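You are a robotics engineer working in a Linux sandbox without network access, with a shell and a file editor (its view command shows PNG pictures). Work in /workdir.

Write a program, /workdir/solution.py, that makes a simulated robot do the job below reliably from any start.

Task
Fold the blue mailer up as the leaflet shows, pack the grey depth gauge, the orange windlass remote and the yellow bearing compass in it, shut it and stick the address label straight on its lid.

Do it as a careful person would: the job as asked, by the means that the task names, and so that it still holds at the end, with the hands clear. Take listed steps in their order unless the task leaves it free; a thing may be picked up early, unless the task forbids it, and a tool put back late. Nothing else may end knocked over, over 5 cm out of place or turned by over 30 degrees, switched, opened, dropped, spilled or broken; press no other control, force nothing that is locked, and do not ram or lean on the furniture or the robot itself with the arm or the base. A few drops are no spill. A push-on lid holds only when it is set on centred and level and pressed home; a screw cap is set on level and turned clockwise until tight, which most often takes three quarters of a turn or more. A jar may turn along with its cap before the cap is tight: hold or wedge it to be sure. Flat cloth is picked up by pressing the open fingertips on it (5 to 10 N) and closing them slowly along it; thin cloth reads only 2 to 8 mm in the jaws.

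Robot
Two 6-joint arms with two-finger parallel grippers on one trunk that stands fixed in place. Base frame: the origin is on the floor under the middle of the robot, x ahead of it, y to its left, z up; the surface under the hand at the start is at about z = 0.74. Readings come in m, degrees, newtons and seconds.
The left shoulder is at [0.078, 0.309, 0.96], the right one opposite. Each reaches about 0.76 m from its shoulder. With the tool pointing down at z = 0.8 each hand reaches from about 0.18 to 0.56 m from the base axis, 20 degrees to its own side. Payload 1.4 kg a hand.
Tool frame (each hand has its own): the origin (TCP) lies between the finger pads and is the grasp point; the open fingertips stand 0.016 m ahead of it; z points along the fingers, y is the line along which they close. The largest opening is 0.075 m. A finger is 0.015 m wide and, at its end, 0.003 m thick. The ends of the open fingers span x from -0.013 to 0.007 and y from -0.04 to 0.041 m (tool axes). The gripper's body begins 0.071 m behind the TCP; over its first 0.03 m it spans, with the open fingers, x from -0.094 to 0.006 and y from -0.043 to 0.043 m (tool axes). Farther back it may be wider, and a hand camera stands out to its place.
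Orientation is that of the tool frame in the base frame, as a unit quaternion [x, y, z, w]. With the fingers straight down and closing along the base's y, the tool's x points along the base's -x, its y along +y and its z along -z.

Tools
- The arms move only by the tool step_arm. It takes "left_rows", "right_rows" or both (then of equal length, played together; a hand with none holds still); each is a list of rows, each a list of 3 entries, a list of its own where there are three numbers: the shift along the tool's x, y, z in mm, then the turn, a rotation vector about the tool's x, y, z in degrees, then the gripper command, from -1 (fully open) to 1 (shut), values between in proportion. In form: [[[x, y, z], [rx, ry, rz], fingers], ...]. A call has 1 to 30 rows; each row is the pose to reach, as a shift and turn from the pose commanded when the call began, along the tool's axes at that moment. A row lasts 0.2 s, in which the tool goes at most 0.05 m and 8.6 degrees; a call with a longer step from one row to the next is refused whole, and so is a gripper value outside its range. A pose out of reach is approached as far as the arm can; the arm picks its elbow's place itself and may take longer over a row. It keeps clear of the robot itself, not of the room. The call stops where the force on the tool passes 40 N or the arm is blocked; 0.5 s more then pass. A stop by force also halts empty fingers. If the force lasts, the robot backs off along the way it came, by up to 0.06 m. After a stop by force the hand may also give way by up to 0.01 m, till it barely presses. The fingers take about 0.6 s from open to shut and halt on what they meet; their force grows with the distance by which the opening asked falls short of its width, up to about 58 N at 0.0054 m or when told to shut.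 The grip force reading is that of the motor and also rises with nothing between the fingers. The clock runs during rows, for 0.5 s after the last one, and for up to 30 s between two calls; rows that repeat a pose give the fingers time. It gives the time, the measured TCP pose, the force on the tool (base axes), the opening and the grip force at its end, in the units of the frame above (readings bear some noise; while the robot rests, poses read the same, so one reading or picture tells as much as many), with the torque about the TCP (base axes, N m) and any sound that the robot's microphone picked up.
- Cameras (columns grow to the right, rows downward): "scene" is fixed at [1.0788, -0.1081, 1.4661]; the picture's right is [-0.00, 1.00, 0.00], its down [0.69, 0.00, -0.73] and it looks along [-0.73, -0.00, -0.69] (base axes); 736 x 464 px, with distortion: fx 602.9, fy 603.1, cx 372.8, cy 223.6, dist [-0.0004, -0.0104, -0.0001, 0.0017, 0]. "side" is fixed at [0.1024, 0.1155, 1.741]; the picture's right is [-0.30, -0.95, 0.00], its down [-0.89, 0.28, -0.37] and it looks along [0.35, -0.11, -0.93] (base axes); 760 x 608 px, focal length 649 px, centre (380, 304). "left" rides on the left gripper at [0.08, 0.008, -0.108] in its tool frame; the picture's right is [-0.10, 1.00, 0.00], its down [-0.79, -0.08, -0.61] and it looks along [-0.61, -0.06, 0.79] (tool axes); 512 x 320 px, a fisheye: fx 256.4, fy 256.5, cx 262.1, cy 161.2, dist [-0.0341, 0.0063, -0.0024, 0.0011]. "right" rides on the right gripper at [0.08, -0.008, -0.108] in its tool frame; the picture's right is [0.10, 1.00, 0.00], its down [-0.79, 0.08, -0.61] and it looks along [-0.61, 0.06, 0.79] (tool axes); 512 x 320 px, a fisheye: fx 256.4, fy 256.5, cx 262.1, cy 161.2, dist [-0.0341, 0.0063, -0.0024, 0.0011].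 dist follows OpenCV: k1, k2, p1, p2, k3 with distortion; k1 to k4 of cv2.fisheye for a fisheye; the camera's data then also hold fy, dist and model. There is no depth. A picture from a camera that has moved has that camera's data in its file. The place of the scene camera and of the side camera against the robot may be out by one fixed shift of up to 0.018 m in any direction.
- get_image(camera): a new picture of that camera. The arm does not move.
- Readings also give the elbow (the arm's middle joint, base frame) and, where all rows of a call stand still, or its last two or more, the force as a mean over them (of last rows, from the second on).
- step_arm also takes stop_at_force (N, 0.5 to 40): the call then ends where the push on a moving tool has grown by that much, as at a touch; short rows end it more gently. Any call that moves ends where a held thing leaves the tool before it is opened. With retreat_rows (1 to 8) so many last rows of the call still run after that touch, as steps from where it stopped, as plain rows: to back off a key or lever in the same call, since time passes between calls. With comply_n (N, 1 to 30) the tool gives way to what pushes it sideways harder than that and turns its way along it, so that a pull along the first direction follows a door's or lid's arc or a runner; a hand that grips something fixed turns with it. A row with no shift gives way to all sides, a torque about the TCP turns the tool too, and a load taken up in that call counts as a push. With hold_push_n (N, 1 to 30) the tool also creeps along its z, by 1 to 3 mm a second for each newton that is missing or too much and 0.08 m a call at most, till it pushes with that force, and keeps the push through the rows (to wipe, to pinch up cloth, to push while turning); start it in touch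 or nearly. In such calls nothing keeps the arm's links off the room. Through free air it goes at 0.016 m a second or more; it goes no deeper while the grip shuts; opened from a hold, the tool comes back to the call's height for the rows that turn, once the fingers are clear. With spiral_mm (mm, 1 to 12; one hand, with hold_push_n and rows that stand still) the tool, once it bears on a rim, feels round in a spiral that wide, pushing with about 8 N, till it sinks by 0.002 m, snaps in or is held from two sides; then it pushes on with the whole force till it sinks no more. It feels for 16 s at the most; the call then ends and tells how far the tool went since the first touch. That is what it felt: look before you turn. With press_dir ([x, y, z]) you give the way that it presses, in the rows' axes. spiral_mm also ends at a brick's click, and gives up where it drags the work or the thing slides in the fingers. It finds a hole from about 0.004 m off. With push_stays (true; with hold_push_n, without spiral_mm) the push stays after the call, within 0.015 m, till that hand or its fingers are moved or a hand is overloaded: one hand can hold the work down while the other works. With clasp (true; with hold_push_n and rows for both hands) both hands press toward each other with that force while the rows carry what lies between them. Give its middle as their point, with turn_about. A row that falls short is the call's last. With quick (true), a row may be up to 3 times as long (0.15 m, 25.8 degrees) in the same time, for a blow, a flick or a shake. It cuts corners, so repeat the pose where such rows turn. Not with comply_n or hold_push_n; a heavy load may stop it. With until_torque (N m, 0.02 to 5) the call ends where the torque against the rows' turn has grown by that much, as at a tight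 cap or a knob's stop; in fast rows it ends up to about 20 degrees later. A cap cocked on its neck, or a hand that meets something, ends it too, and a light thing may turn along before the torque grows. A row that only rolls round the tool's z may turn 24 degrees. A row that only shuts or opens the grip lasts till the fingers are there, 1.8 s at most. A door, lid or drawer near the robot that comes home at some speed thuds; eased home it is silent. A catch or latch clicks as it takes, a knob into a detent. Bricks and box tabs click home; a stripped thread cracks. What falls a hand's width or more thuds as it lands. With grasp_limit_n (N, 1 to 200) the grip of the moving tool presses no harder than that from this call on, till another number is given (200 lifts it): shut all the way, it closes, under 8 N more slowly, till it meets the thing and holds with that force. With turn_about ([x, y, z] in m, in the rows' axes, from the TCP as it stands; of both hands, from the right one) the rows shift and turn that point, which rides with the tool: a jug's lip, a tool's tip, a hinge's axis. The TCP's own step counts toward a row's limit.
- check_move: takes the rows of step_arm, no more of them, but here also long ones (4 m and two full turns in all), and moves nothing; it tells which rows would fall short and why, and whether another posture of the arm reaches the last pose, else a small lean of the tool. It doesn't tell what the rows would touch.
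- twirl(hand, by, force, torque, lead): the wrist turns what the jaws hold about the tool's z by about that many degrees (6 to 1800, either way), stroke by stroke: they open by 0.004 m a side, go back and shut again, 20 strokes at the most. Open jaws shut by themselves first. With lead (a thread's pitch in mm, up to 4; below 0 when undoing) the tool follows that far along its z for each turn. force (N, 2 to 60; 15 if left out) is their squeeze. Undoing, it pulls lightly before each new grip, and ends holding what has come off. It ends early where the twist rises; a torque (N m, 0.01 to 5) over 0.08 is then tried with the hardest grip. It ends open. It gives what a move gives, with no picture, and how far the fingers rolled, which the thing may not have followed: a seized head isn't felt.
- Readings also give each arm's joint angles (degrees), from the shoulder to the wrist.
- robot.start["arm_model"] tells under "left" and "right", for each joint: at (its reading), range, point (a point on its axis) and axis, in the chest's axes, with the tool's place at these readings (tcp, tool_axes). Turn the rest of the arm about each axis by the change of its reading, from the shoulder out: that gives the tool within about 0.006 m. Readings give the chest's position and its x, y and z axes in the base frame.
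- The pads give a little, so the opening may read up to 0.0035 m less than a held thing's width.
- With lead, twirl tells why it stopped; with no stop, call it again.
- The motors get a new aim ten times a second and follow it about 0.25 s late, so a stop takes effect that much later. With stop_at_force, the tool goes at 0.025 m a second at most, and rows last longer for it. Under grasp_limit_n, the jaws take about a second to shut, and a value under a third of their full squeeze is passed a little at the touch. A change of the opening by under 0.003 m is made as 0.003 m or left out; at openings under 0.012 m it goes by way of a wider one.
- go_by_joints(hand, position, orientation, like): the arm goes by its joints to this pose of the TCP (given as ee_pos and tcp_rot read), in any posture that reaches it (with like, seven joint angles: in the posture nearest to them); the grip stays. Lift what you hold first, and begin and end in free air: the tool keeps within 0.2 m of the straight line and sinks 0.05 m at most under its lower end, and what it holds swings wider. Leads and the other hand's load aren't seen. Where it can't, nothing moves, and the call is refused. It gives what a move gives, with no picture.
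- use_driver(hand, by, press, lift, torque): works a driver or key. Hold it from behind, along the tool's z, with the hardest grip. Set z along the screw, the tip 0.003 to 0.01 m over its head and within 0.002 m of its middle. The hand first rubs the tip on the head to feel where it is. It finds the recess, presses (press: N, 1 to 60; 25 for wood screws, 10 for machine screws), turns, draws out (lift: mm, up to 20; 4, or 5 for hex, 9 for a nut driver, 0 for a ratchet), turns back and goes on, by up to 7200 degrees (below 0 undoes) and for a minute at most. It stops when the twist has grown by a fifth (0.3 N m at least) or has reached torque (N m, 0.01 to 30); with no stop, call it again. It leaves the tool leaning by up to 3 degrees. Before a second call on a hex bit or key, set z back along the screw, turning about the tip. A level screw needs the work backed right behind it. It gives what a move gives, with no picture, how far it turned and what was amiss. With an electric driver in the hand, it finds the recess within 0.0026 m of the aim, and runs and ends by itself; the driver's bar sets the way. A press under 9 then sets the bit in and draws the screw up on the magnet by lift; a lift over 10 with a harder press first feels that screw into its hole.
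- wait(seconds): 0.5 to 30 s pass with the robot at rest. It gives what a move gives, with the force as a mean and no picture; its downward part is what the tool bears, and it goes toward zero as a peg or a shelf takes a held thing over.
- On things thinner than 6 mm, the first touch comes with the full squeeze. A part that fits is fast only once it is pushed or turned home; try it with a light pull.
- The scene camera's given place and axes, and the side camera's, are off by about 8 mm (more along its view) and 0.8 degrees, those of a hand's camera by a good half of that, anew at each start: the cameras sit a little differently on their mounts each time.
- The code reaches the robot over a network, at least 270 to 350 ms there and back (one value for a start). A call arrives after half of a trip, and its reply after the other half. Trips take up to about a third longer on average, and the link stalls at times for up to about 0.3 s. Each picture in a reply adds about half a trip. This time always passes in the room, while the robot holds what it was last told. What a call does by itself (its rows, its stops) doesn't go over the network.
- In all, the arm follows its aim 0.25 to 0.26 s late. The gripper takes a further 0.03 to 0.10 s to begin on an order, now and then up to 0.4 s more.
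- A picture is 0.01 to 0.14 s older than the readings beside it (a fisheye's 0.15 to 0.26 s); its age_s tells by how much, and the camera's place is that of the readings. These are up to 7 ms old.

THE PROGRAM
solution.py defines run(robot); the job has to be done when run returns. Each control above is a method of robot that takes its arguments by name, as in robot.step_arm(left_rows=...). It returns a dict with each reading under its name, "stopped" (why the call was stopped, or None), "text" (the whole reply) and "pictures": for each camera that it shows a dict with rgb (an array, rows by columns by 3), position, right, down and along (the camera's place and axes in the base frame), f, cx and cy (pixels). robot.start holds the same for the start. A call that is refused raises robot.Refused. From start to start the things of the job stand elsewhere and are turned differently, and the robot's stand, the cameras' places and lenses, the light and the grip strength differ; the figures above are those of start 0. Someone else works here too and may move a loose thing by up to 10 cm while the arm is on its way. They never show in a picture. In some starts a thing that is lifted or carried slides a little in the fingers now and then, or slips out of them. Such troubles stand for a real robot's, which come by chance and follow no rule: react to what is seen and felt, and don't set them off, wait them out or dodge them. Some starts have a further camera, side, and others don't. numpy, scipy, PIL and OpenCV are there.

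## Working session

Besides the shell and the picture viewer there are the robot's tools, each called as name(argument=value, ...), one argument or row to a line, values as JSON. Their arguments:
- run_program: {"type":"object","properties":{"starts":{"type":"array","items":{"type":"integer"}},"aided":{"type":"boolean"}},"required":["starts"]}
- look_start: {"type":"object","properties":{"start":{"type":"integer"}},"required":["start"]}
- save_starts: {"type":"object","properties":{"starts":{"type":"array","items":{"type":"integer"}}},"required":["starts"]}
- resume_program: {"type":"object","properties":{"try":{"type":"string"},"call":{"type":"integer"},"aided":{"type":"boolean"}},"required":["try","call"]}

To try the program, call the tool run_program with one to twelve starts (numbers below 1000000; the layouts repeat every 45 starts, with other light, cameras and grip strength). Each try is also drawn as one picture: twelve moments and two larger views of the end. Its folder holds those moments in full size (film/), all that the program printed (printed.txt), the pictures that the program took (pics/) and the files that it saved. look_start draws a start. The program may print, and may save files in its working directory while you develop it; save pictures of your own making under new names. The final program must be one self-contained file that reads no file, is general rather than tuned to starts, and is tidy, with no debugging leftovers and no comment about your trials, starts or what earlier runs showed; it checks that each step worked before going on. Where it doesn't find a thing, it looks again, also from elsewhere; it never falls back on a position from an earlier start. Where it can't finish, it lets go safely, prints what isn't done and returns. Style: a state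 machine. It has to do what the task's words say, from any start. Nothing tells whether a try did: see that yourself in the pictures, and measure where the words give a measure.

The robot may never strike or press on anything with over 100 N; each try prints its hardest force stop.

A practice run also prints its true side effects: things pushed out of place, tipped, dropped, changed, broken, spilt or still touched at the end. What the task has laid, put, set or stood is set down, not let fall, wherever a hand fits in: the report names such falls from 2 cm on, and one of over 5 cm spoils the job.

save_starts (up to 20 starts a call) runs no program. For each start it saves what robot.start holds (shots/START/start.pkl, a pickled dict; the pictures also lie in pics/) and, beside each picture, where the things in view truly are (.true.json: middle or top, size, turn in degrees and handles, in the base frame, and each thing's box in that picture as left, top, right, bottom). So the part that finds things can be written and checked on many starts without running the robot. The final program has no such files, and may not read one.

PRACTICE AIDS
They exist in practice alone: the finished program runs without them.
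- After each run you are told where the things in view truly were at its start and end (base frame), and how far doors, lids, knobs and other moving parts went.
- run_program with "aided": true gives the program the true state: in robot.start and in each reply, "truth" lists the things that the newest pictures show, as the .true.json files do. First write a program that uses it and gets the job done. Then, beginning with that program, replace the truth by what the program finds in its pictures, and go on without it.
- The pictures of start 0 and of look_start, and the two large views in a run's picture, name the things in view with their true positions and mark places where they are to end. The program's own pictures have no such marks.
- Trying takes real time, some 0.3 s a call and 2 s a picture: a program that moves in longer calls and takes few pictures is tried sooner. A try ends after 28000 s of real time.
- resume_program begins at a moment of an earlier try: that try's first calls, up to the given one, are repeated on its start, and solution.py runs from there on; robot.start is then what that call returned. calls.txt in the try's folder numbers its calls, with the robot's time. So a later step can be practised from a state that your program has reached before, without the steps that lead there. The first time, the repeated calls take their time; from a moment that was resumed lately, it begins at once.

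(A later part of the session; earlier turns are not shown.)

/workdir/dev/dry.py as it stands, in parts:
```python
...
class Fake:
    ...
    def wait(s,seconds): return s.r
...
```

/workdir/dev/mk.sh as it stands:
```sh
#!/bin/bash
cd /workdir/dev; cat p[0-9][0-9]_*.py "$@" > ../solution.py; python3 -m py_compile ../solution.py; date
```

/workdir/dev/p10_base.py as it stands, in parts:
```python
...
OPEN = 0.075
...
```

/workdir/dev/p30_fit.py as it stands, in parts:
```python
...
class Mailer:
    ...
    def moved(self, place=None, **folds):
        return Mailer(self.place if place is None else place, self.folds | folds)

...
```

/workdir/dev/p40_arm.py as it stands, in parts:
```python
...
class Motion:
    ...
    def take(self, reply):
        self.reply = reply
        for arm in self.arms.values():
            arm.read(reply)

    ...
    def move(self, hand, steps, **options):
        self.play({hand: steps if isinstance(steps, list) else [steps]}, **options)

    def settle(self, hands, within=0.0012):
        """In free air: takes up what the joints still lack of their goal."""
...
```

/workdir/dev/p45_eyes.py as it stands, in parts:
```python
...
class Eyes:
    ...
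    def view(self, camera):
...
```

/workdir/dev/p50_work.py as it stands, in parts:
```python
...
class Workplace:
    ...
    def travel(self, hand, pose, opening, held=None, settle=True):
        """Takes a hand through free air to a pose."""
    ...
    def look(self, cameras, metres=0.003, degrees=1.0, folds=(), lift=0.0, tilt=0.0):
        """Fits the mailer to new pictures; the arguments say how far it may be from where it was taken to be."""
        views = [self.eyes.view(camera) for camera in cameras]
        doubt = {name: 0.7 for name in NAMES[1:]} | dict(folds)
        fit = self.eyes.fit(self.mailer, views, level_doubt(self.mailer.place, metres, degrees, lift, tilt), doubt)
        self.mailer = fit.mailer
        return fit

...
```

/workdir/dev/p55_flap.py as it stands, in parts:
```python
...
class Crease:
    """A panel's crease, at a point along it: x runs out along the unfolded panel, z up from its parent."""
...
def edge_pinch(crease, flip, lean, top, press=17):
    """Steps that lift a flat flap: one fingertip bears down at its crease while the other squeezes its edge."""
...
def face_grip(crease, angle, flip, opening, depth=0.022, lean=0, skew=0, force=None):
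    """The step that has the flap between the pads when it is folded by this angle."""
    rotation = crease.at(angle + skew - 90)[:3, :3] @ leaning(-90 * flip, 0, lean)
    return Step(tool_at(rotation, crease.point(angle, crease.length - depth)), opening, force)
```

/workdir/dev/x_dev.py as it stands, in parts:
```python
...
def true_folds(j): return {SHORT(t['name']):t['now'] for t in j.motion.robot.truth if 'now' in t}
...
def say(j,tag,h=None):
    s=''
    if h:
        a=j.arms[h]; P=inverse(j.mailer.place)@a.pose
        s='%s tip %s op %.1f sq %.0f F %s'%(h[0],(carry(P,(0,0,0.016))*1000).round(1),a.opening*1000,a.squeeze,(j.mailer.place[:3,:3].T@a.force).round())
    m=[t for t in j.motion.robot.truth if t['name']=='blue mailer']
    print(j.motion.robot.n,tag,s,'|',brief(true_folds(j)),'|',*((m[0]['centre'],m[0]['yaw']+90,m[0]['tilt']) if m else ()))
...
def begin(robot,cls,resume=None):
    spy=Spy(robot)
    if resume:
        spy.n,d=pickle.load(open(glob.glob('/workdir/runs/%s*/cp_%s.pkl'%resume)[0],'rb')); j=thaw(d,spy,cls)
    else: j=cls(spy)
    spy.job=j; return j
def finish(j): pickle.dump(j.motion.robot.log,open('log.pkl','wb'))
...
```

```bash
cd /workdir/dev; cat p25_view.py p30_fit.py p42_room.py
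```

```text
# ---------------------------------------------------------------- pictures

class View:
    """A picture, its lens and the place of its camera."""

    def __init__(self, picture):
        self.rgb = np.asarray(picture['rgb'])
        self.size = np.array(self.rgb.shape[1::-1])
        self.focal = np.array([picture['f'], picture.get('fy') or picture['f']], float)
        self.centre = np.array([picture['cx'], picture['cy']], float)
        self.fisheye = picture.get('model') == 'fisheye'
        self.dist = np.zeros(5) if picture.get('dist') is None else np.array(picture['dist'], float)
        u, _, vt = np.linalg.svd(np.array([picture['right'], picture['down'], picture['along']], float).T)
        self.pose = frame(u @ vt, picture['position'])
        self.slack = np.zeros((6, 0))
        self.robot = np.zeros((0, 4))
        self.mask = np.zeros(self.rgb.shape[:2], np.uint8)
        self.smooth = cv2.GaussianBlur(self.rgb.astype(np.float32), (0, 0), 0.7)
        red, green, blue = np.moveaxis(self.smooth, 2, 0)
        self.blueness = (blue - red) / (blue + red + 20)
        self.light = np.log(red + green + blue + 30)

    @property
    def eye(self):
        return self.pose[:3, 3]

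    def lens(self, local):
        """Pixels of points that are given in the camera's own frame."""
        x, y, z = np.moveaxis(local, -1, 0)
        k = self.dist
        if self.fisheye:
            r = np.hypot(x, y) + 1e-12
            t = np.minimum(np.arctan2(r, z), 1.6)
            s = t * (1 + t ** 2 * (k[0] + t ** 2 * (k[1] + t ** 2 * (k[2] + t ** 2 * k[3])))) / r
            x, y = x * s, y * s
        else:
            x, y = x / np.maximum(z, 0.01), y / np.maximum(z, 0.01)
            r2 = np.minimum(x * x + y * y, 1.0)
            s = 1 + r2 * (k[0] + r2 * (k[1] + r2 * k[4]))
            x, y = (x * s + 2 * k[2] * x * y + k[3] * (r2 + 2 * x * x),
                    y * s + 2 * k[3] * x * y + k[2] * (r2 + 2 * y * y))
        return np.stack([x, y], -1) * self.focal + self.centre

    def project(self, points):
        return self.lens((np.asarray(points, float) - self.eye) @ self.pose[:3, :3])

    def shows(self, pixels, margin=3):
        inside = ((pixels > margin) & (pixels < self.size - 1 - margin)).all(-1)
        x, y = np.moveaxis(np.clip(pixels, 0, self.size - 1).round().astype(int), -1, 0)
        return inside & (self.mask[y, x] == 0)

    def sample(self, image, pixels):
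        pixels = pixels.astype(np.float32)
        return cv2.remap(image, pixels[..., 0], pixels[..., 1], cv2.INTER_LINEAR, borderMode=cv2.BORDER_REPLICATE)

    def hidden(self, points):
        """Whether the robot's arms or base stand between the camera and these points."""
        rays = points - self.eye
        length = np.linalg.norm(rays, axis=1)
        rays = rays / length[:, None]
        balls = self.robot[:, :3] - self.eye
        along = rays @ balls.T
        miss = (balls ** 2).sum(1) - along ** 2
        blocked = ((miss < self.robot[:, 3] ** 2) & (along > 0) & (along < length[:, None])).any(1)
        ends = (np.array([BASE[0] - BASE[1], BASE[0] + BASE[1]]) - self.eye)[:, None] / (rays + 1e-12)
        enter, leave = ends.min(0).max(1), ends.max(0).min(1)
        return blocked | ((enter < leave) & (enter > 0) & (enter < length))


def cross(a, b):
    return a[1] * b[2] - a[2] * b[1], a[2] * b[0] - a[0] * b[2], a[0] * b[1] - a[1] * b[0]


def twist(point, axis):
    """Unit turn about a line as (shift of the origin, rotation vector)."""
    return np.array([*cross(point, axis), *axis])


def wrench(point, force):
    """A force at a point as (force, moment about the origin)."""
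    return np.array([*force, *cross(point, force)])


def free_twists(point, metres, degrees):
    """Six twists, one a column: shifts along and turns about the base's axes."""
    metres, radians = np.broadcast_to(metres, 3), np.radians(np.broadcast_to(degrees, 3))
    return np.array([np.r_[a * m, 0, 0, 0] for a, m in zip((X, Y, Z), metres)]
                    + [twist(point, a) * r for a, r in zip((X, Y, Z), radians)]).T


def twisted(m, six):
    """The frame m after a small twist."""
    rotation = cv2.Rodrigues(np.array(six[3:]))[0]
    return frame(rotation @ m[:3, :3], m[:3, 3] + six[:3] + np.cross(six[3:], m[:3, 3]))


# ---------------------------------------------------------------- the mailer in pictures

def outline_samples(step=0.004):
    """Points on the panels' outlines: panel, place, outward normal, and whether the edge is a cut one."""
    polygons = [p[3].astype(np.float32) for p in PANELS.values()]
    rows = []
    for index, polygon in enumerate(polygons):
        for a, b in zip(polygon, np.roll(polygon, -1, 0)):
            length = float(np.linalg.norm(b - a))
            normal = np.array([b[1] - a[1], a[0] - b[0]]) / length
            count = max(1, int(length / step))
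            for t in (np.arange(count) + 0.5) / count:
                u, v = a + t * (b - a)
                notch, tab = abs(v) < 0.012 and u < -0.12, abs(v) > 0.24 and 0.02 < abs(u) < 0.045
                beside = tuple(float(c) for c in (u, v) + normal * 0.0005)
                cut = all(cv2.pointPolygonTest(p, beside, False) < 0 for p in polygons)
                far = tuple(float(c) for c in (u, v) + normal * 0.005)
                slit = cut and any(cv2.pointPolygonTest(p, far, False) >= 0 for p in polygons)
                if not notch and not tab:
                    rows.append((index, u, v, *normal, cut, slit))
    rows = np.array(rows)
    return rows[:, 0].astype(int), rows[:, 1:3], rows[:, 3:5], rows[:, 5] > 0, rows[:, 6] > 0


def carried_by():
    """[i, j]: whether panel i moves when the crease of panel j is folded."""
    table = np.zeros((len(NAMES), len(NAMES)), bool)
    for i, name in enumerate(NAMES):
        while name is not None:
            table[i, NAMES.index(name)] = True
            name = PANELS[name][0]
    return table


def outline_bounds():
    """For each panel the half planes (nx, ny, offset) that bound it."""
    bounds = np.zeros((len(NAMES), max(len(p[3]) for p in PANELS.values()), 3))
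    for index, (_, _, _, outline) in enumerate(PANELS.values()):
        hull = cv2.convexHull(outline.astype(np.float32))[:, 0].astype(float)
        for k, (a, b) in enumerate(zip(hull, np.roll(hull, -1, 0))):
            normal = unit((b[1] - a[1], a[0] - b[0]))
            bounds[index, k] = *normal, normal @ a
    return bounds


SAMPLE_PANEL, SAMPLE_PLACE, SAMPLE_NORMAL, SAMPLE_CUT, SAMPLE_SLIT = outline_samples()
CARRIED, BOUNDS = carried_by(), outline_bounds()


class Mailer:
    """Where the mailer lies and how far each crease is folded, in degrees."""

    def __init__(self, place, folds=()):
        self.place = place
        self.folds = {name: 0.0 for name in NAMES[1:]} | dict(folds)

    def moved(self, place=None, **folds):
        return Mailer(self.place if place is None else place, self.folds | folds)

    def frames(self):
        return np.array(list(panel_frames(self.place, self.folds).values()))

    def panel(self, name):
        return panel_frames(self.place, self.folds)[name]


def first_hits(frames, eye, points):
    """Where the rays through these points first meet a panel: the share of the way (inf for none), the panel."""
    rotation, origin = frames[:, :3, :3], frames[:, :3, 3]
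    start = np.einsum('pi,pij->pj', eye - origin, rotation)
    rays = (points - eye) @ rotation
    with np.errstate(divide='ignore', invalid='ignore'):
        share = (CARD / 2 - start[:, None, 2]) / rays[..., 2]
        place = start[:, None, :2] + share[..., None] * rays[..., :2]
        inside = (place @ BOUNDS[..., :2].transpose(0, 2, 1) <= BOUNDS[:, None, :, 2] + 1e-9).all(2)
    share = np.where(inside & (share > 0), share, np.inf)
    return share.min(0), share.argmin(0)


def visible_edges(view, frames):
    """Edge samples that the view should show: index, place, outward direction, and whether card lies behind."""
    m = frames[SAMPLE_PANEL]
    middle = np.einsum('nij,nj->ni', m[:, :3, :2], SAMPLE_PLACE) + m[:, :3, 2] * CARD / 2 + m[:, :3, 3]
    normal = np.einsum('nij,nj->ni', m[:, :3, :2], SAMPLE_NORMAL)
    face = m[:, :3, 2]
    distance = np.linalg.norm(middle - view.eye, axis=1)
    out = np.cross(np.cross(face, normal), middle - view.eye)
    out *= (np.sign((out * normal).sum(1) + 1e-12) / np.linalg.norm(out, axis=1))[:, None]
    corner = middle + face * (np.sign((face * out).sum(1)) * CARD / 2)[:, None]
    pixel = (distance / view.focal[0])[:, None]
    beyond, other = first_hits(frames, view.eye, corner + out * 3.5 * pixel)
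    before = first_hits(frames, view.eye, middle - normal * 0.001)[0]
    clear = 1 - 0.004 / distance
    backed = np.isfinite(beyond)
    slit = SAMPLE_SLIT & ~backed & np.isfinite(first_hits(frames, view.eye, middle + normal * 0.005)[0])
    turned = abs((frames[other, :3, 2] * face).sum(1)) < 0.85
    keep = (~slit & (before > clear) & (beyond > clear) & view.shows(view.project(corner), 5)
            & (~backed | (SAMPLE_CUT & turned & (beyond > 1 + 0.006 / distance))))
    index = np.flatnonzero(keep)
    index = index[~view.hidden(corner[index])]
    return index, corner[index], out[index], backed[index]


def find_edges(view, pixels, normals, reach, backed):
    """For each line across an edge: how far out the picture shows the edge (nan where it does not)."""
    spacing = np.maximum(reach / 16, 0.4)[:, None]
    steps = np.arange(-24, 25) * spacing
    lines = pixels[:, None] + steps[..., None] * normals[:, None]
    blue, light = view.sample(view.blueness, lines), view.sample(view.light, lines)
    steps, inner, outer = steps[:, 7:-7], blue[:, :-14], blue[:, 14:]
    fall = (blue[:, 5:-9] - blue[:, 9:-5]) * ((inner > 0.12) & (outer < 0.6 * inner - 0.08))
    shade = abs(light[:, 5:-9] - light[:, 9:-5]) * ((inner > 0.12) & (outer > 0.12))
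    strength = np.where(backed[:, None], shade, fall) * (abs(steps) <= reach[:, None] + spacing)
    strength *= view.shows(lines[:, 7:-7])
    best = np.clip((strength * (1 - 0.4 * (steps / reach[:, None]) ** 2)).argmax(1), 1, steps.shape[1] - 2)
    rows = np.arange(len(best))
    a, b, c = strength[rows, best - 1], strength[rows, best], strength[rows, best + 1]
    offset = steps[rows, best] + spacing[:, 0] * np.clip(0.5 * (a - c) / (a - 2 * b + c - 1e-9), -1, 1)
    return np.where((b > 0.06) & (b >= a) & (b >= c), offset, np.nan)


class Fit:
    """Moves the mailer, its folds and the cameras, each within its doubt, till the edges match the pictures."""

    def __init__(self, mailer, views, place_doubt, fold_doubt, rounds=9):
        self.start, self.views, self.place_doubt = mailer, views, place_doubt
        self.fold_doubt = np.array([fold_doubt.get(name, 0.0) for name in NAMES[1:]])
        self.start_poses = [view.pose for view in views]
        self.bounds = np.cumsum([0, place_doubt.shape[1], len(self.fold_doubt)] + [v.slack.shape[1] for v in views])
        self.x = np.zeros(self.bounds[-1])
        self.mailer = mailer
        for k in range(rounds):
            self.improve(3 * 0.6 ** k if k < rounds - 2 else 0)

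    def part(self, k):
        return slice(self.bounds[k], self.bounds[k + 1])

    def measure(self, k, frames, width):
        """Rows of the linear problem for one view."""
        view = self.views[k]
        index, points, out, backed = visible_edges(view, frames)
        if not len(index):
            return np.zeros((0, len(self.x))), *np.zeros((4, 0))
        pixels = view.project(points)
        slope = np.stack([view.project(points + a * 1e-5) - pixels for a in (X, Y, Z)], 2) * 1e5
        along = np.einsum('nij,nj->ni', slope, np.cross(out, points - view.eye))
        normals = along[:, ::-1] * (1, -1) / np.linalg.norm(along, axis=1)[:, None]
        normals *= np.sign(np.einsum('ni,nij,nj->n', normals, slope, out))[:, None]
        pull = np.einsum('ni,nij->nj', normals, slope)
        lever = np.c_[pull, np.cross(points, pull)]
        creases = np.array([twist(carry(m, p[1]), m[:3, :3] @ p[2]) for m, p in zip(frames, PANELS.values())])
        rows = np.zeros((len(index), len(self.x)))
        rows[:, self.part(0)] = lever @ self.place_doubt
        rows[:, self.part(1)] = (lever @ creases.T * CARRIED[SAMPLE_PANEL[index]])[:, 1:] * np.radians(self.fold_doubt)
        rows[:, self.part(2 + k)] = -lever @ view.slack
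        reach = np.clip(width * np.linalg.norm(rows, axis=1), 2.5, 45)
        noise = np.hypot(0.4, 0.0005 * np.linalg.norm(pull, axis=1)) * np.where(backed, 1.7, 1)
        return rows, find_edges(view, pixels, normals, reach, backed), np.maximum(noise, reach / 5), index, backed

    def improve(self, width):
        frames = self.mailer.frames()
        parts = [self.measure(k, frames, width) for k in range(len(self.views))]
        rows, offsets, noise, index, backed = (np.concatenate(column) for column in zip(*parts))
        found = np.isfinite(offsets)
        rows, offsets, noise = rows[found], offsets[found], noise[found]
        step = np.zeros(len(self.x))
        for scale in (3, 2, 1.5, 1.2, 1):
            weight = 0.25 / noise ** 2 / (1 + ((offsets - rows @ step) / (scale * noise)) ** 2)
            self.information = (rows.T * weight) @ rows
            step = np.linalg.solve(self.information + np.eye(len(step)), (rows.T * weight) @ offsets - self.x)
        self.x += step
        self.spread = np.sqrt(np.diag(np.linalg.inv(self.information + np.eye(len(step)))))
        matched = np.zeros(len(found), bool)
        matched[found] = abs(offsets - rows @ step) < 2 * noise
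        self.panel, self.matched, self.backed = SAMPLE_PANEL[index.astype(int)], matched, backed > 0
        folds = np.array(list(self.start.folds.values())) + self.x[self.part(1)] * self.fold_doubt
        self.mailer = Mailer(twisted(self.start.place, self.place_doubt @ self.x[self.part(0)]), zip(NAMES[1:], folds))
        for k, view in enumerate(self.views):
            view.pose = twisted(self.start_poses[k], view.slack @ self.x[self.part(2 + k)])

    @property
    def quality(self):
        """The share of the expected outline that the pictures show where it should be."""
        return self.matched[~self.backed].sum() / max(30, (~self.backed).sum())


# ---------------------------------------------------------------- keeping clear

def panel_gaps(balls, frames):
    """[panel, ball]: the gap between the two."""
    local = (balls[None, :, :3] - frames[:, None, :3, 3]) @ frames[:, :3, :3]
    beside = (local[..., :2] @ BOUNDS[..., :2].transpose(0, 2, 1) - BOUNDS[:, None, :, 2]).max(2)
    return np.hypot(np.maximum(beside, 0), np.maximum(abs(local[..., 2] - CARD / 2) - CARD / 2, 0)) - balls[:, 3]


class Posture:
    """An arm at some readings, as balls: where it truly is, and where the robot's own guard takes it to be."""

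    def __init__(self, arm, q, opening, load=0, held=None):
        self.margin = joint_margin(q + load)
        self.balls = arm.true.balls(q + arm.rough, opening)
        self.told = arm.nominal.balls(q + load, opening)
        if held is not None:
            self.balls = np.vstack([self.balls, moved_balls(arm.true.tool(q + arm.rough), held)])

    def gap(self, other):
        return min(ball_gap(self.balls, other.balls) - 0.004, ball_gap(self.told, other.told) - 0.008)


class Room:
    """What the arms must keep clear of: the table, the robot itself, and boxes around the things on the table."""

    def __init__(self):
        self.boxes = {}

    def gap(self, posture):
        told, balls = posture.told, posture.balls
        gaps = [box_gap(told[:HAND], *BASE) - 0.008, box_gap(balls[:HAND], *BASE) - 0.008,
                ball_gap(told[:HAND], told[HAND:HAND + 6]) - 0.008]
        return min(gaps + [box_gap(moved_balls(back, balls), 0, half) for back, half in self.boxes.values()])

    def add(self, name, place, half):
        self.boxes[name] = (inverse(place), np.array(half))

    def air(self, posture, card, other):
        """The least gap of an arm that should touch nothing."""
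        return min(self.gap(posture), (posture.balls[:, 2] - posture.balls[:, 3]).min() - TABLE,
                   panel_gaps(posture.balls, card).min(), posture.gap(other))

    def route(self, arm, end, opening, card, other, held=None, berth=0.018):
        """Readings to go through from where the arm is to end, or None."""
        def gap(q):
            return self.air(Posture(arm, q, opening, held=held), card, other)

        ends = [(arm.nominal.tool(q), gap(q) - 0.002) for q in (arm.goal, end)]

        def clear(a, b):
            for t in sorted(np.linspace(0, 1, int(abs(b - a).sum() / 4) + 2), key=lambda t: abs(t - 0.5)):
                q = a + t * (b - a)
                pose = arm.nominal.tool(q)
                if gap(q) < min([berth] + [least + 0.15 * apart(pose, near)[0] for near, least in ends]):
                    return False
            return True

        if clear(arm.goal, end):
            return [end]
        random = np.random.default_rng(0)
        trees = [[[arm.goal]], [[end]]]
        for attempt in range(500):
            own, facing = trees[attempt % 2], trees[1 - attempt % 2]
            branch = own[int(random.random() ** 2 * len(own))]
            pose = arm.nominal.tool(branch[-1])
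            way = unit(random.normal(size=3) * min(1.0, attempt / 20) + Z - pose[:3, 2]) * random.uniform(0.04, 0.2)
            pose = blend(pose, arm.nominal.tool(facing[0][0]), random.random() * 0.5 * (len(branch) > 1))
            q, margin = arm.nominal.solve(shift(*way) @ pose)
            if margin < 4 or not clear(branch[-1], q):
                continue
            own.append(branch + [q])
            for far in sorted(facing, key=lambda b: abs(b[-1] - q).sum())[:3]:
                if clear(q, far[-1]):
                    path = own[-1] + far[::-1]
                    return (path[::-1] if attempt % 2 else path)[1:]
        return None
```

```bash
cd /workdir/dev; cat p45_eyes.py p50_work.py e11.py lib.py util.py zoom.py last.py
```

```text
# ---------------------------------------------------------------- looking

def own_hand_mask(view, tool, opening):
    """Where a hand camera's picture shows the hand itself, or nothing."""
    finger = np.array([(0.007, 0, 0.016), (0.007, 0.003, 0.016), (-0.005, 0, 0.016), (-0.005, 0.003, 0.016),
                       (0.007, 0.007, -0.018), (0.007, 0.022, -0.055), (0.007, 0.022, -0.068), (0.007, 0, -0.068),
                       (-0.05, 0, -0.033), (-0.094, 0, -0.05), (-0.094, 0, -0.068)]) + (0, opening / 2, 0)
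    palm = np.array([(x, y, z) for x in (-0.094, 0.008) for y in (-0.05, 0, 0.05) for z in (-0.062, -0.1)])
    mask = np.zeros(view.rgb.shape[:2], np.uint8)
    for part in (finger, finger * (1, -1, 1), palm):
        cv2.fillConvexPoly(mask, cv2.convexHull(view.project(carry(tool, part)).round().astype(np.int32)), 1)
    rim = cv2.morphologyEx((view.smooth.max(2) < 14).astype(np.uint8), cv2.MORPH_OPEN, np.ones((5, 5), np.uint8))
    rim[:, 70:-70] = 0
    return cv2.dilate(mask | rim, np.ones((7, 7), np.uint8))


def card_evidence(view):
    """For each pixel: 1 where it shows the mailer's blue, -1 where it clearly does not, 0 where it is grey."""
    red, green, blue = np.moveaxis(view.smooth, 2, 0)
    hue = (green - red) / np.maximum(blue - red, 1)
    card = (view.blueness > 0.15) & (hue > 0.2) & (hue < 0.7)
    other = (view.blueness < -0.1) | ((green > blue + 8) & (green > red + 8))
    return (card.astype(np.float32) - other) * (view.mask == 0)


def table_map(view, image, height, xs, ys):
    """The image as seen from above on a level plane; 0 where the view does not show the plane."""
    grid = np.stack([*np.meshgrid(xs, ys, indexing='ij'), np.full((len(xs), len(ys)), height)], -1)
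    pixels = view.project(grid)
    seen = view.shows(pixels) & ((grid - view.eye) @ view.pose[:3, 2] > 0.02)
    values = view.sample(image, pixels)
    return values * (seen if values.ndim == 2 else seen[..., None])


def search_blank(views):
    """The place of the flat blank, to about a centimetre."""
    cell = 0.006
    xs, ys = np.arange(-0.25, 1.05, cell), np.arange(-0.85, 0.85, cell)
    evidence = sum(table_map(view, card_evidence(view), TABLE, xs, ys) for view in views).astype(np.float32)
    half, best = 60, (-np.inf,)
    for yaw in range(-180, 180, 4):
        shape = np.zeros((2 * half + 1, 2 * half + 1), np.uint8)
        for _, _, _, outline in PANELS.values():
            corners = outline @ turn(Z, yaw)[:2, :2].T / cell + half
            cv2.fillPoly(shape, [corners[:, ::-1].round().astype(np.int32)], 1)
        pattern = 2.0 * shape - cv2.dilate(shape, np.ones((9, 9), np.uint8))
        _, score, _, (j, i) = cv2.minMaxLoc(cv2.matchTemplate(evidence, pattern.astype(np.float32), cv2.TM_CCORR))
        best = max(best, (score, yaw, xs[i + half], ys[j + half]))
    return frame(turn(Z, best[1]), (best[2], best[3], TABLE))


class Eyes:
    """Takes pictures with the cameras' corrected places, and calibrates the arms and cameras on the flat blank."""

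    ERROR_DOUBT = np.array([(1, 1, 1, 3, 2.5, 2.5), (0, 0.05, 0.12, 0.2, 0.2, 0)])
    STAND_DOUBT = np.array([0.01, 0.008, 0.006, 0.01, 0.02, 0.001])
    MOUNT_DOUBT = np.array([0.004, 0.004, 0.008, 0.007, 0.007, 0.007])

    def __init__(self, motion):
        self.robot, self.arms = motion.robot, motion.arms
        self.fixed = {name: None for name in self.robot.start['pictures'] if name not in SIDE}
        self.calibrated = False

    def view(self, camera):
        view = View(self.robot.get_image(camera=camera)['pictures'][camera])
        view.camera = camera
        margin = (0, 0, 0, 0.008 if self.calibrated else 0.02)
        view.robot = np.vstack([arm.balls() + margin for hand, arm in self.arms.items() if hand != camera])
        if camera in SIDE:
            arm = self.arms[camera]
            arm.seen = np.zeros(6)
            view.reading = arm.reading
            view.nominal = inverse(arm.nominal.tool(arm.reading)) @ view.pose
            view.pose = arm.pose @ view.nominal @ arm.mount
            view.mask = own_hand_mask(view, arm.pose, arm.opening)
            view.slack = (joint_twists(arm.true.frames(arm.joints)) * np.radians(SLACK) if self.calibrated
                          else free_twists(view.eye, 0.012, 3))
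        elif self.fixed[camera] is None:
            view.slack = free_twists(view.eye, 0.008, 0.6)
        else:
            view.pose, view.slack = self.fixed[camera], free_twists(view.eye, 0.001, 0.1)
        return view

    def fit(self, mailer, views, place_doubt, fold_doubt):
        """Fits the mailer to the views and keeps what that shows of where each hand is."""
        fit = Fit(mailer, views, place_doubt, fold_doubt)
        for k, view in enumerate(views):
            if view.camera in SIDE and self.calibrated:
                self.arms[view.camera].seen = SLACK * fit.x[fit.part(2 + k)]
        return fit

    def calibrate(self, place, views):
        """Finds the joints' errors, the cameras' places and the blank's place; returns it and the misfit."""
        sights = []
        for view in views:
            fit = Fit(Mailer(place), [view], np.zeros((6, 0)), {}, rounds=11)
            if view.camera in SIDE and fit.quality > 0.5:
                doubt = view.slack @ np.linalg.inv(fit.information[-6:, -6:] + np.eye(6)) @ view.slack.T
                slack = joint_twists(self.arms[view.camera].nominal.frames(view.reading)) * np.radians(SLACK)
                whiten = np.linalg.inv(np.linalg.cholesky(doubt + slack @ slack.T))
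                sights.append((view, self.arms[view.camera].error_terms(view.reading), whiten))

        def unpack(x):
            arms = {hand: (part[:12].reshape(2, 6) * self.ERROR_DOUBT + (0 * SAG, SAG),
                           Linkage(hand, small_motion(part[12:18] * self.STAND_DOUBT)),
                           small_motion(part[18:] * self.MOUNT_DOUBT))
                    for hand, part in zip(SIDE, x[3:].reshape(2, 24))}
            return place @ frame(turn(Z, x[2]), (0.01 * x[0], 0.01 * x[1], 0)) @ inverse(place), arms

        def misfits(x):
            moved, arms = unpack(x)
            rows = []
            for view, terms, whiten in sights:
                errors, linkage, mount = arms[view.camera]
                camera = linkage.tool(view.reading + (errors * terms).sum(0)) @ view.nominal @ mount
                seen = moved @ view.pose
                turned = rotvec(seen[:3, :3] @ camera[:3, :3].T)
                rows.append(whiten @ np.r_[seen[:3, 3] - camera[:3, 3] - np.cross(turned, camera[:3, 3]), turned])
            return np.array(rows)

        x, weights = np.zeros(51), np.ones((len(sights), 1))
        for _ in range(4):
            x = least_squares(lambda x: np.r_[(misfits(x) * weights).ravel(), x], x, max_nfev=6, x_scale=1.0).x
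            sizes = np.sqrt((misfits(x) ** 2).mean(1))
            weights = 1 / np.sqrt(1 + (sizes[:, None] / 1.5) ** 4)
        moved, arms = unpack(x)
        for hand, arm in self.arms.items():
            arm.errors, arm.true, arm.mount = arms[hand]
        for view in views:
            if view.camera in self.fixed:
                self.fixed[view.camera] = moved @ view.pose
        good = [view.camera for (view, _, _), size in zip(sights, sizes) if size < 2]
        self.calibrated = min(good.count(hand) for hand in SIDE) >= 5
        return moved @ place, sizes


# ---------------------------------------------------------------- moving about and watching the mailer

OTHER = {'left': 'right', 'right': 'left'}
DOWN = np.diag([-1.0, 1, -1])


def leaning(yaw, about_x=0, about_y=0):
    """The tool's orientation: fingers down, turned about the vertical, then leant about its own x and y."""
    return turn(Z, yaw) @ DOWN @ turn(X, about_x) @ turn(Y, about_y)


def level_doubt(place, metres, degrees, lift=0.0, tilt=0.0):
    return free_twists(place[:3, 3], (metres, metres, lift), (tilt, tilt, degrees))


class Workplace:
    """The robot, the room and the mailer as they are known, and the ways to move among them and look again."""

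    def __init__(self, robot):
        self.motion = Motion(robot)
        self.arms = self.motion.arms
        self.eyes = Eyes(self.motion)
        self.room = Room()
        self.mailer = None

    def posture(self, hand):
        arm = self.arms[hand]
        return Posture(arm, arm.goal, max(arm.opening, arm.grip), arm.load)

    def travel(self, hand, pose, opening, held=None, settle=True):
        """Takes a hand through free air to a pose."""
        arm = self.arms[hand]
        if apart(arm.meant, pose)[1] > 25 or apart(arm.meant, pose)[0] > 0.12:
            arm.seen = np.zeros(6)
        route = self.room.route(arm, arm.reading_for(pose), max(opening, arm.opening), self.mailer.frames(),
                                self.posture(OTHER[hand]), held)
        if route is None or joint_margin(route[-1]) < 0:
            raise Setback(f'no free way for the {hand} hand')
        self.motion.move(hand, [Step(arm.pose_at(q), opening) for q in route])
        if settle:
            self.motion.settle([hand])

    def park(self, hand, opening=OPEN):
        """Takes a hand aside, its camera toward the mailer."""
        s = SIDE[hand]
        self.travel(hand, frame(leaning(-70 * s, 0, -10), (0.31, 0.36 * s, 0.97)), opening, settle=False)

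    def look(self, cameras, metres=0.003, degrees=1.0, folds=(), lift=0.0, tilt=0.0):
        """Fits the mailer to new pictures; the arguments say how far it may be from where it was taken to be."""
        views = [self.eyes.view(camera) for camera in cameras]
        doubt = {name: 0.7 for name in NAMES[1:]} | dict(folds)
        fit = self.eyes.fit(self.mailer, views, level_doubt(self.mailer.place, metres, degrees, lift, tilt), doubt)
        self.mailer = fit.mailer
        return fit

    def sight_of(self, hand, random):
        """Readings from which a hand's camera looks at the blank."""
        arm, place = self.arms[hand], self.mailer.place
        for _ in range(3000):
            rotation = leaning(random.uniform(-180, 180), random.uniform(-45, 45), random.uniform(-40, 35))
            gaze = rotation @ (-0.61, 0, 0.79)
            if gaze[2] > -0.6 or rotation[2, 2] > -0.6:
                continue
            aim = carry(place, (random.uniform(-0.08, 0.16), SIDE[hand] * random.uniform(-0.06, 0.14), 0))
            eye = aim + gaze / gaze[2] * random.uniform(0.18, 0.3)
            q, margin = arm.nominal.solve(frame(rotation, eye - rotation @ (0.08, 0, -0.108)))
            if margin > 6:
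                return q
        raise Setback('the blank is out of reach')

    def next_sights(self, seen, random):
        """For both hands at once: the sights most unlike those so far that a straight move leads to."""
        card, choices = self.mailer.frames(), []

        def gap(ends, t):
            postures = {hand: Posture(arm, arm.goal + t * (ends[hand] - arm.goal), OPEN)
                        for hand, arm in self.arms.items()}
            return min(self.room.air(postures[hand], card, postures[OTHER[hand]]) for hand in SIDE)

        for _ in range(600):
            ends = {hand: self.sight_of(hand, random) for hand in SIDE}
            least = min(0.03, gap(ends, 0) - 0.002)
            if gap(ends, 1) > 0.035 and all(gap(ends, t) > least for t in np.linspace(0.05, 0.95, 14)):
                novelty = sum(min([80.0] + [np.linalg.norm(ends[hand] - old[hand]) for old in seen]) for hand in SIDE)
                choices.append((novelty - 0.25 * max(abs(ends[h] - self.arms[h].goal).sum() for h in SIDE), ends))
                if len(choices) == 6:
                    break
        if not choices:
            raise Setback('no free place to look at the blank from')
        return max(choices, key=lambda choice: choice[0])[1]

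    def find_blank(self):
        """The flat blank's place from the fixed cameras; returns their views."""
        views = [self.eyes.view(camera) for camera in self.eyes.fixed]
        place = search_blank(views)
        fit = Fit(Mailer(place), views, level_doubt(place, 0.012, 2.5), {})
        if fit.quality < 0.35:
            raise Setback('the flat mailer is not to be seen')
        self.mailer = fit.mailer
        return views

    def survey(self):
        """Looks at the flat blank from many sides with both hands, to learn where the hands truly are."""
        self.find_blank()
        place = self.mailer.place
        self.room.add('leaflet', place @ shift(0.5, 0, 0.17), (0.15, 0.3, 0.17))
        for hand, s in SIDE.items():
            self.room.add(hand, place @ shift(0.15, 0.42 * s, 0.04), (0.35, 0.24, 0.04))
        random, seen, views = np.random.default_rng(len(self.room.boxes)), [], []
        for _ in range(8):
            seen.append(self.next_sights(seen, random))
            self.motion.play({hand: [Step(arm.pose_at(seen[-1][hand]), OPEN)] * 2 for hand, arm in self.arms.items()},
                             speed=0.035)
            views += [self.eyes.view(hand) for hand in SIDE]
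        views += [self.eyes.view(camera) for camera in self.eyes.fixed]
        place, self.sizes = self.eyes.calibrate(place, views)
        self.mailer = Mailer(place)
        for hand in SIDE:
            del self.room.boxes[hand]
        if not self.eyes.calibrated:
            raise Setback('the views of the blank do not agree')
def run(robot):
    j=begin(robot,Workplace)
    try:
        j.survey(); print(j.sizes.round(1),j.mailer.place[:2,3])
        for h in SIDE: j.park(h)
        f=j.look(['left','right','scene']); print(f.quality,j.mailer.place[:2,3])
        checkpoint(j,'survey')
    finally: finish(j)
from util import *
import time
for f in sorted(glob.glob('/workdir/dev/p[0-9][0-9]_*.py')): exec(compile(open(f).read(),f,'exec'))
def true_mailer(T):
    m=[t for t in T if t['name']=='blue mailer'][0]
    F={}
    for t in T:
        if 'now' in t:
            n=t['name'].replace('blue mailer ','').replace('lid wing','wing').replace('wall top','top').replace(' wall','').replace('lid tuck','tuck').replace('tuck flap','tuck'); F[n]=t['now']
    return Mailer(frame(turn(Z,m['yaw']+90),(m['centre'][0],m['centre'][1],0.74)),F)
def overlay(view,mailer,scale=1,im=None):
    im=cv2.resize(view.rgb,None,fx=scale,fy=scale,interpolation=cv2.INTER_CUBIC) if im is None else im
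    i,p,o,b=visible_edges(view,mailer.frames())
    for a,bb in zip((view.project(p)+0.5)*scale-0.5,b): cv2.circle(im,tuple(int(v) for v in a.round()),0 if scale<2 else 1,(255,0,255) if bb else (255,255,0),-1)
    return im
def tile(ims,n,name='a'):
    h=max(i.shape[0] for i in ims); w=max(i.shape[1] for i in ims)
    ims=[np.pad(i,((0,h-i.shape[0]),(0,w-i.shape[1]),(0,0))) for i in ims]
    while len(ims)%n: ims.append(0*ims[0])
    save(name,np.vstack([np.hstack(ims[j:j+n]) for j in range(0,len(ims),n)]))
exec(open('/workdir/dev/x_dev.py').read())
import json,glob,pickle,os
import numpy as np, cv2
from scipy.spatial.transform import Rotation as Rot
np.set_printoptions(precision=4,suppress=True,linewidth=200)
def truth(i):
    T={}
    for f in glob.glob(f'/workdir/shots/{i}/pics/*.true.json'):
        for t in json.load(open(f))['things']: T[t['name']]=t
    return T
def start(i): return pickle.load(open(f'/workdir/shots/{i}/start.pkl','rb'))
def loadpic(path):
    d=json.load(open(path[:-4]+'.json'))
    d={k:(np.array(v) if isinstance(v,list) else v) for k,v in d.items()}
    d['rgb']=cv2.imread(path)[:,:,::-1].copy()
    return d
def save(name,rgb): cv2.imwrite('/workdir/v/'+name+'.png',np.ascontiguousarray(rgb[:,:,::-1]) if rgb.ndim==3 else rgb)
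def gam(im,g=0.6): return (255*(im/255.)**g).astype(np.uint8)
def proj(c,P):
    R=np.array([c['right'],c['down'],c['along']]); X=(np.asarray(P)-c['position'])@R.T
    fx=c['f']; fy=c.get('fy',fx); d=c.get('dist')
    if c.get('model')=='fisheye':
        r=np.hypot(X[...,0],X[...,1])+1e-12; t=np.arctan2(r,X[...,2]); t2=t*t
        s=t*(1+t2*(d[0]+t2*(d[1]+t2*(d[2]+t2*d[3]))))/r
        x,y=X[...,0]*s,X[...,1]*s
    else:
        x,y=X[...,0]/X[...,2],X[...,1]/X[...,2]
        if d is not None:
            r2=x*x+y*y; k=1+r2*(d[0]+r2*(d[1]+r2*d[4]))
            x,y=x*k+2*d[2]*x*y+d[3]*(r2+2*x*x), y*k+d[2]*(r2+2*y*y)+2*d[3]*x*y
    return np.stack([fx*x+c['cx'],fy*y+c['cy']],-1)
from util import *
import sys
d=sorted(glob.glob('../runs/*'))[-1]
L=pickle.load(open(d+'/log.pkl','rb'))
sel=eval('L['+sys.argv[1]+']') if len(sys.argv)>1 else L
ims=[]
for l in sel:
    im=l['pic']['rgb']
    if l['cam'] in('scene','side'):
        p=proj(l['pic'],np.array([0.39,-0.04,0.8])); x=int(np.clip(p[0]-160,0,im.shape[1]-320)); y=int(np.clip(p[1]-100,0,im.shape[0]-200)); im=im[y:y+200,x:x+320]
    else: im=im[40:240,96:416]
    im=cv2.resize(im,(512,320),interpolation=cv2.INTER_CUBIC); cv2.putText(im,str(l['tag']),(5,20),0,0.6,(0,255,0),2); ims.append(im)
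n=3 if len(ims)>4 else 2
while len(ims)%n: ims.append(0*ims[0])
save('a',gam(np.vstack([np.hstack(ims[j:j+n]) for j in range(0,len(ims),n)]),0.75))
from util import *
import sys
d=sorted(glob.glob('../runs/*'))[-1]
L=pickle.load(open(d+'/log.pkl','rb'))
sel=eval('L['+sys.argv[1]+']') if len(sys.argv)>1 else L
ims=[]
for l in sel:
    im=l['pic']['rgb']
    if l['cam'] in('scene','side'):
        p=proj(l['pic'],np.array([0.39,-0.04,0.8])); x=int(np.clip(p[0]-200,0,im.shape[1]-400)); y=int(np.clip(p[1]-125,0,im.shape[0]-250)); im=im[y:y+250,x:x+400]
    im=cv2.resize(im,(640,400),interpolation=cv2.INTER_CUBIC); cv2.putText(im,str(l['tag']),(5,20),0,0.6,(0,255,0),2); ims.append(im)
n=3 if len(ims)>4 else 2
while len(ims)%n: ims.append(0*ims[0])
save('a',gam(np.vstack([np.hstack(ims[j:j+n]) for j in range(0,len(ims),n)]),0.8))
```

View /workdir/start0/pics/000_side.png

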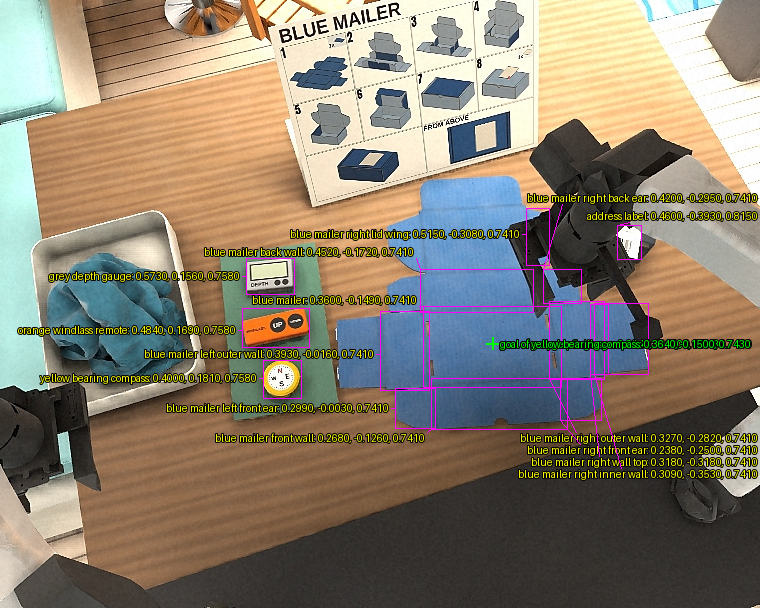

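```bash
cd /workdir/dev; cat > e12.py <<'EOF'
def do_pinch(j,h,name,along,flip,lean,top):
    c=Crease(j.mailer,name,along); P=edge_pinch(c,flip,lean,top)
    j.travel(h,P[0][0].pose,OPEN)
    f=j.look([h]); c=Crease(j.mailer,name,along); P=edge_pinch(c,flip,lean,top)
    j.motion.move(h,P[0]); j.motion.settle([h]); say(j,'hover',h)
    j.motion.move(h,P[1],speed=0.006); say(j,'press',h)
    j.motion.move(h,P[2],grasp_limit_n=6); say(j,'squeeze',h)
    j.motion.move(h,P[3],grasp_limit_n=6,rate=2.5); j.eyes.view('scene'); say(j,'rot',h)
    j.motion.move(h,P[4],grasp_limit_n=200); j.eyes.view('scene'); say(j,'rel',h)
def sync(j):
    j.eyes.view('scene'); j.mailer=j.mailer.moved(**true_folds(j))
def run(robot):
    j=begin(robot,Workplace,('018','survey'))
    try:
        h='right'; name='right front ear'
        do_pinch(j,h,name,0,-1,0,58)
        sync(j)
        for top,hold in((90,0),(90,8),(120,0),(145,0),(145,10)):
            r=j.mailer.folds[name]; a=max(r,40); c=Crease(j.mailer,name)
            op=min(OPEN,2*(c.length*math.sin(math.radians(a-r))+0.008))
            j.travel(h,face_grip(c,a,-1,op,depth=-0.015).pose,op)
            j.motion.move(h,face_grip(c,a,-1,op,depth=0.016),speed=0.01)
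            j.motion.move(h,[face_grip(c,a,-1,0,depth=0.016)]*3,grasp_limit_n=20); j.eyes.view('scene'); say(j,'grip',h)
            j.motion.move(h,[face_grip(c,t,-1,0,depth=0.016,force=-2*Z) for t in np.linspace(a,top,8)],rate=4)
            j.eyes.view('scene'); say(j,'top %d'%top,h)
            if hold: j.motion.take(j.motion.robot.wait(seconds=hold))
            j.motion.move(h,[face_grip(c,top,-1,OPEN,depth=0.016)]*2+[face_grip(c,top,-1,OPEN,depth=-0.03)],grasp_limit_n=200)
            sync(j); say(j,'rest',h)
            j.motion.take(j.motion.robot.wait(seconds=3)); sync(j); say(j,'rest later',h)
            j.look([h],0.006,2)
    finally: finish(j)
EOF
./mk.sh x_dev.py e12.py
```

```text
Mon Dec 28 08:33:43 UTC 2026
```

resume_program(
  try="018_start14",
  call=33,
  aided=true,
)

```text
start 14: the program ran to its end; ended at 231 s after 78 calls; force stops 0; side effects: ml box is still touched; picture: runs/019_start14/film.png
truly, at the start (base frame, m): blue mailer middle [0.394, -0.033, 0.741], turned -76.0 degrees; grey depth gauge middle [0.628, 0.269, 0.758], turned -97.0 degrees; blue mailer inside top [0.397, -0.032, 0.743], turned -76.0 degrees; orange windlass remote middle [0.538, 0.275, 0.758], turned -90.0 degrees; yellow bearing compass middle [0.454, 0.281, 0.758], turned -94.0 degrees; address label middle [0.533, -0.335, 0.815], turned -53.0 degrees; blue mailer front wall middle [0.302, -0.057, 0.741], turned to 0.0 degrees (shut 90.0, open 0.0); blue mailer right front ear middle [0.334, -0.18, 0.741], turned to -0.0 degrees (shut 90.0, open 0.0); blue mailer right outer wall middle [0.427, -0.166, 0.741], turned to 0.0 degrees (shut 90.0, open 0.0); blue mailer right wall top middle [0.436, -0.202, 0.741], turned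 to 0.0 degrees (shut 90.0, open 0.0); blue mailer right inner wall middle [0.445, -0.237, 0.741], turned to 0.0 degrees (shut 90.0, open 0.0); blue mailer left front ear middle [0.271, 0.067, 0.741], turned to -0.0 degrees (shut 90.0, open 0.0); blue mailer right back ear middle [0.516, -0.134, 0.741], turned to 0.0 degrees (shut 90.0, open 0.0); blue mailer back wall middle [0.486, -0.01, 0.741], turned to -0.0 degrees (shut 90.0, open 0.0); blue mailer left outer wall middle [0.36, 0.099, 0.741], turned to 0.0 degrees (shut 90.0, open 0.0); blue mailer left wall top middle [0.351, 0.135, 0.741], turned to 0.0 degrees (shut 90.0, open 0.0)
truly, at the end (base frame, m): blue mailer middle [0.386, 0.006, 0.741], turned -78.0 degrees; grey depth gauge middle [0.631, 0.273, 0.758], turned -97.0 degrees; blue mailer inside top [0.389, 0.007, 0.743], turned -78.0 degrees; orange windlass remote middle [0.541, 0.279, 0.758], turned -89.0 degrees; yellow bearing compass middle [0.456, 0.284, 0.758], turned -93.0 degrees; address label middle [0.533, -0.335, 0.815], turned -53.0 degrees; blue mailer front wall middle [0.293, -0.013, 0.742], turned to 0.1 degrees (shut 90.0, open 0.0); blue mailer back wall middle [0.479, 0.026, 0.742], turned to 0.0 degrees (shut 90.0, open 0.0); blue mailer left outer wall middle [0.357, 0.14, 0.742], turned to 0.1 degrees (shut 90.0, open 0.0); blue mailer left front ear middle [0.268, 0.112, 0.742], turned to 0.1 degrees (shut 90.0, open 0.0); blue mailer right outer wall middle [0.414, -0.128, 0.742], turned to 0.1 degrees (shut 90.0, open 0.0); blue mailer right front ear middle [0.32, -0.138, 0.742], turned to 1.4 degrees (shut 90.0, open 0.0); blue mailer left wall top middle [0.35, 0.176, 0.742], turned to -0.0 degrees (shut 90.0,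 open 0.0); blue mailer left back ear middle [0.451, 0.15, 0.742], turned to 0.0 degrees (shut 90.0, open 0.0); blue mailer right back ear middle [0.503, -0.1, 0.742], turned to 0.1 degrees (shut 90.0, open 0.0); blue mailer right wall top middle [0.421, -0.164, 0.742], turned to 0.0 degrees (shut 90.0, open 0.0)
truly, parts that move: blue mailer front wall turns from 90 (shut) to 0 (open) degrees: 0 at the start, 0 to 0.1 on the way, 0.1 at the end; blue mailer right front ear turns from 90 (shut) to 0 (open) degrees: -0 at the start, -0 to 1.7 on the way, 1.4 at the end; blue mailer right outer wall turns from 90 (shut) to 0 (open) degrees: 0 at the start, 0 to 0.1 on the way, 0.1 at the end; blue mailer right wall top turns from 90 (shut) to 0 (open) degrees: 0 at the start, 0 to 0 on the way, 0 at the end; blue mailer right inner wall turns from 90 (shut) to 0 (open) degrees: 0 at the start, 0 to 0 on the way, 0 at the end; blue mailer left front ear turns from 90 (shut) to 0 (open) degrees: -0 at the start, -0 to 0.1 on the way, 0.1 at the end; blue mailer right back ear turns from 90 (shut) to 0 (open) degrees: 0 at the start, 0 to 0.1 on the way, 0.1 at the end; blue mailer back wall turns from 90 (shut) to 0 (open) degrees: -0 at the start, -0.1 to -0 on the way, 0 at the end
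 -0.033, 0.741] 14.0 0
37 press r tip [ -93.  -128.1   -0.9] op 74.9 sq 0 F [-0. -1. 19.] |  | [0.394, -0.033, 0.742] 14.0 0
38 squeeze r tip [ -93.3 -125.    -0.8] op 66.9 sq 6 F [-0. -1. 17.] |  | [0.394, -0.034, 0.742] 14.0 0
40 rot r tip [ -92.6 -105.2   18. ] op 41.0 sq 0 F [-0. -2. 14.] |  | [0.394, -0.034, 0.742] 14.0 0
42 rel r tip [ -92.1 -113.9   75.1] op 74.9 sq 0 F [ 0. -1. -0.] |  | [0.394, -0.034, 0.742] 14.0 0
49 grip r tip [ -94.4 -129.8   27.1] op 0.0 sq 0 F [0. 0. 0.] |  | [0.393, -0.027, 0.742] 13.0 0
51 top 90 r tip [ -92.2 -100.5   41.2] op 0.0 sq 0 F [1. 0. 0.] |  | [0.393, -0.027, 0.742] 13.0 0
53 rest r tip [ -93.5 -100.6   89.8] op 74.9 sq 0 F [-0. -0. -1.] |  | [0.393, -0.027, 0.742] 13.0 0
55 rest later r tip [ -93.1 -100.5   89.8] op 74.9 sq 0 F [-0. -1. -0.] |  | [0.393, -0.027, 0.742] 13.0 0
61 grip r tip [ -95.2 -129.5   25.6] op 0.0 sq 0 F [ 0. -0.  0.] | RfrontE=2 | [0.388, -0.022, 0.742] 12.0 0
63 top 90 r tip [-93.4 -99.4  39.2] op 0.0 sq 0 F [-1. -0. -0.] | RfrontE=2 | [0.388, -0.022, 0.742] 12.0 0
66 rest r tip [ -92.9 -100.3   88.7] op 74.9 sq 0 F [ 0.  0. -1.] | RfrontE=2 | [0.388, -0.022, 0.742] 12.0 0
68 rest later r tip [ -92.6 -100.2   88.6] op 74.9 sq 0 F [-1.  0. -1.] | RfrontE=2 | [0.388, -0.022, 0.742] 12.0 0
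76 grip r tip [ -94.7 -131.1   27.3] op 0.0 sq 0 F [-1. -0. -0.] |  | [0.385, -0.019, 0.742] 11.0 0
78 top 120 r tip [-93.3 -76.8  33.3] op 0.0 sq 0 F [-1. -1.  1.] |  | [0.385, -0.019, 0.742] 11.0 0
80 rest r tip [-94.6 -56.8  78.8] op 74.9 sq 0 F [-0.  1. -1.] |  | [0.385, -0.019, 0.742] 11.0 0
82 rest later r tip [-94.4 -56.9  78.7] op 74.9 sq 0 F [ 1. -1.  1.] |  | [0.385, -0.019, 0.742] 11.0 0
90 grip r tip [ -94.5 -131.    28.2] op 0.0 sq 0 F [0. 1. 0.] |  | [0.384, -0.018, 0.742] 11.0 0
92 top 145 r tip [-91.1 -62.   16.6] op 0.0 sq 0 F [-2. -2.  1.] |  | [0.384, -0.018, 0.742] 11.0 0
94 rest r tip [-52.9  -1.1  29.6] op 74.1 sq 0 F [-5. -7. 11.] | RfrontE=2 | [0.388, 0.001, 0.742] 13.0 0
96 rest later r tip [-52.7  -1.1  29.7] op 74.1 sq 0 F [-4. -6. 10.] | RfrontE=2 | [0.388, 0.001, 0.742] 13.0 0
103 grip r tip [ -94.6 -130.    26.7] op 0.0 sq 0 F [-1. -0.  1.] |  | [0.375, -0.016, 0.741] 15.0 0
105 top 145 r tip [-84.3 -56.9   5.4] op 0.0 sq 0 F [-3. -2.  1.] |  | [0.375, -0.016, 0.741] 15.0 0
108 rest r tip [-26.3  11.8  27.2] op 73.3 sq 0 F [-10. -12.  16.] |  | [0.386, 0.006, 0.741] 12.0 0
110 rest later r tip [-25.4  12.4  26.9] op 73.7 sq 0 F [-7. -9. 14.] |  | [0.386, 0.006, 0.741] 12.0 0
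```

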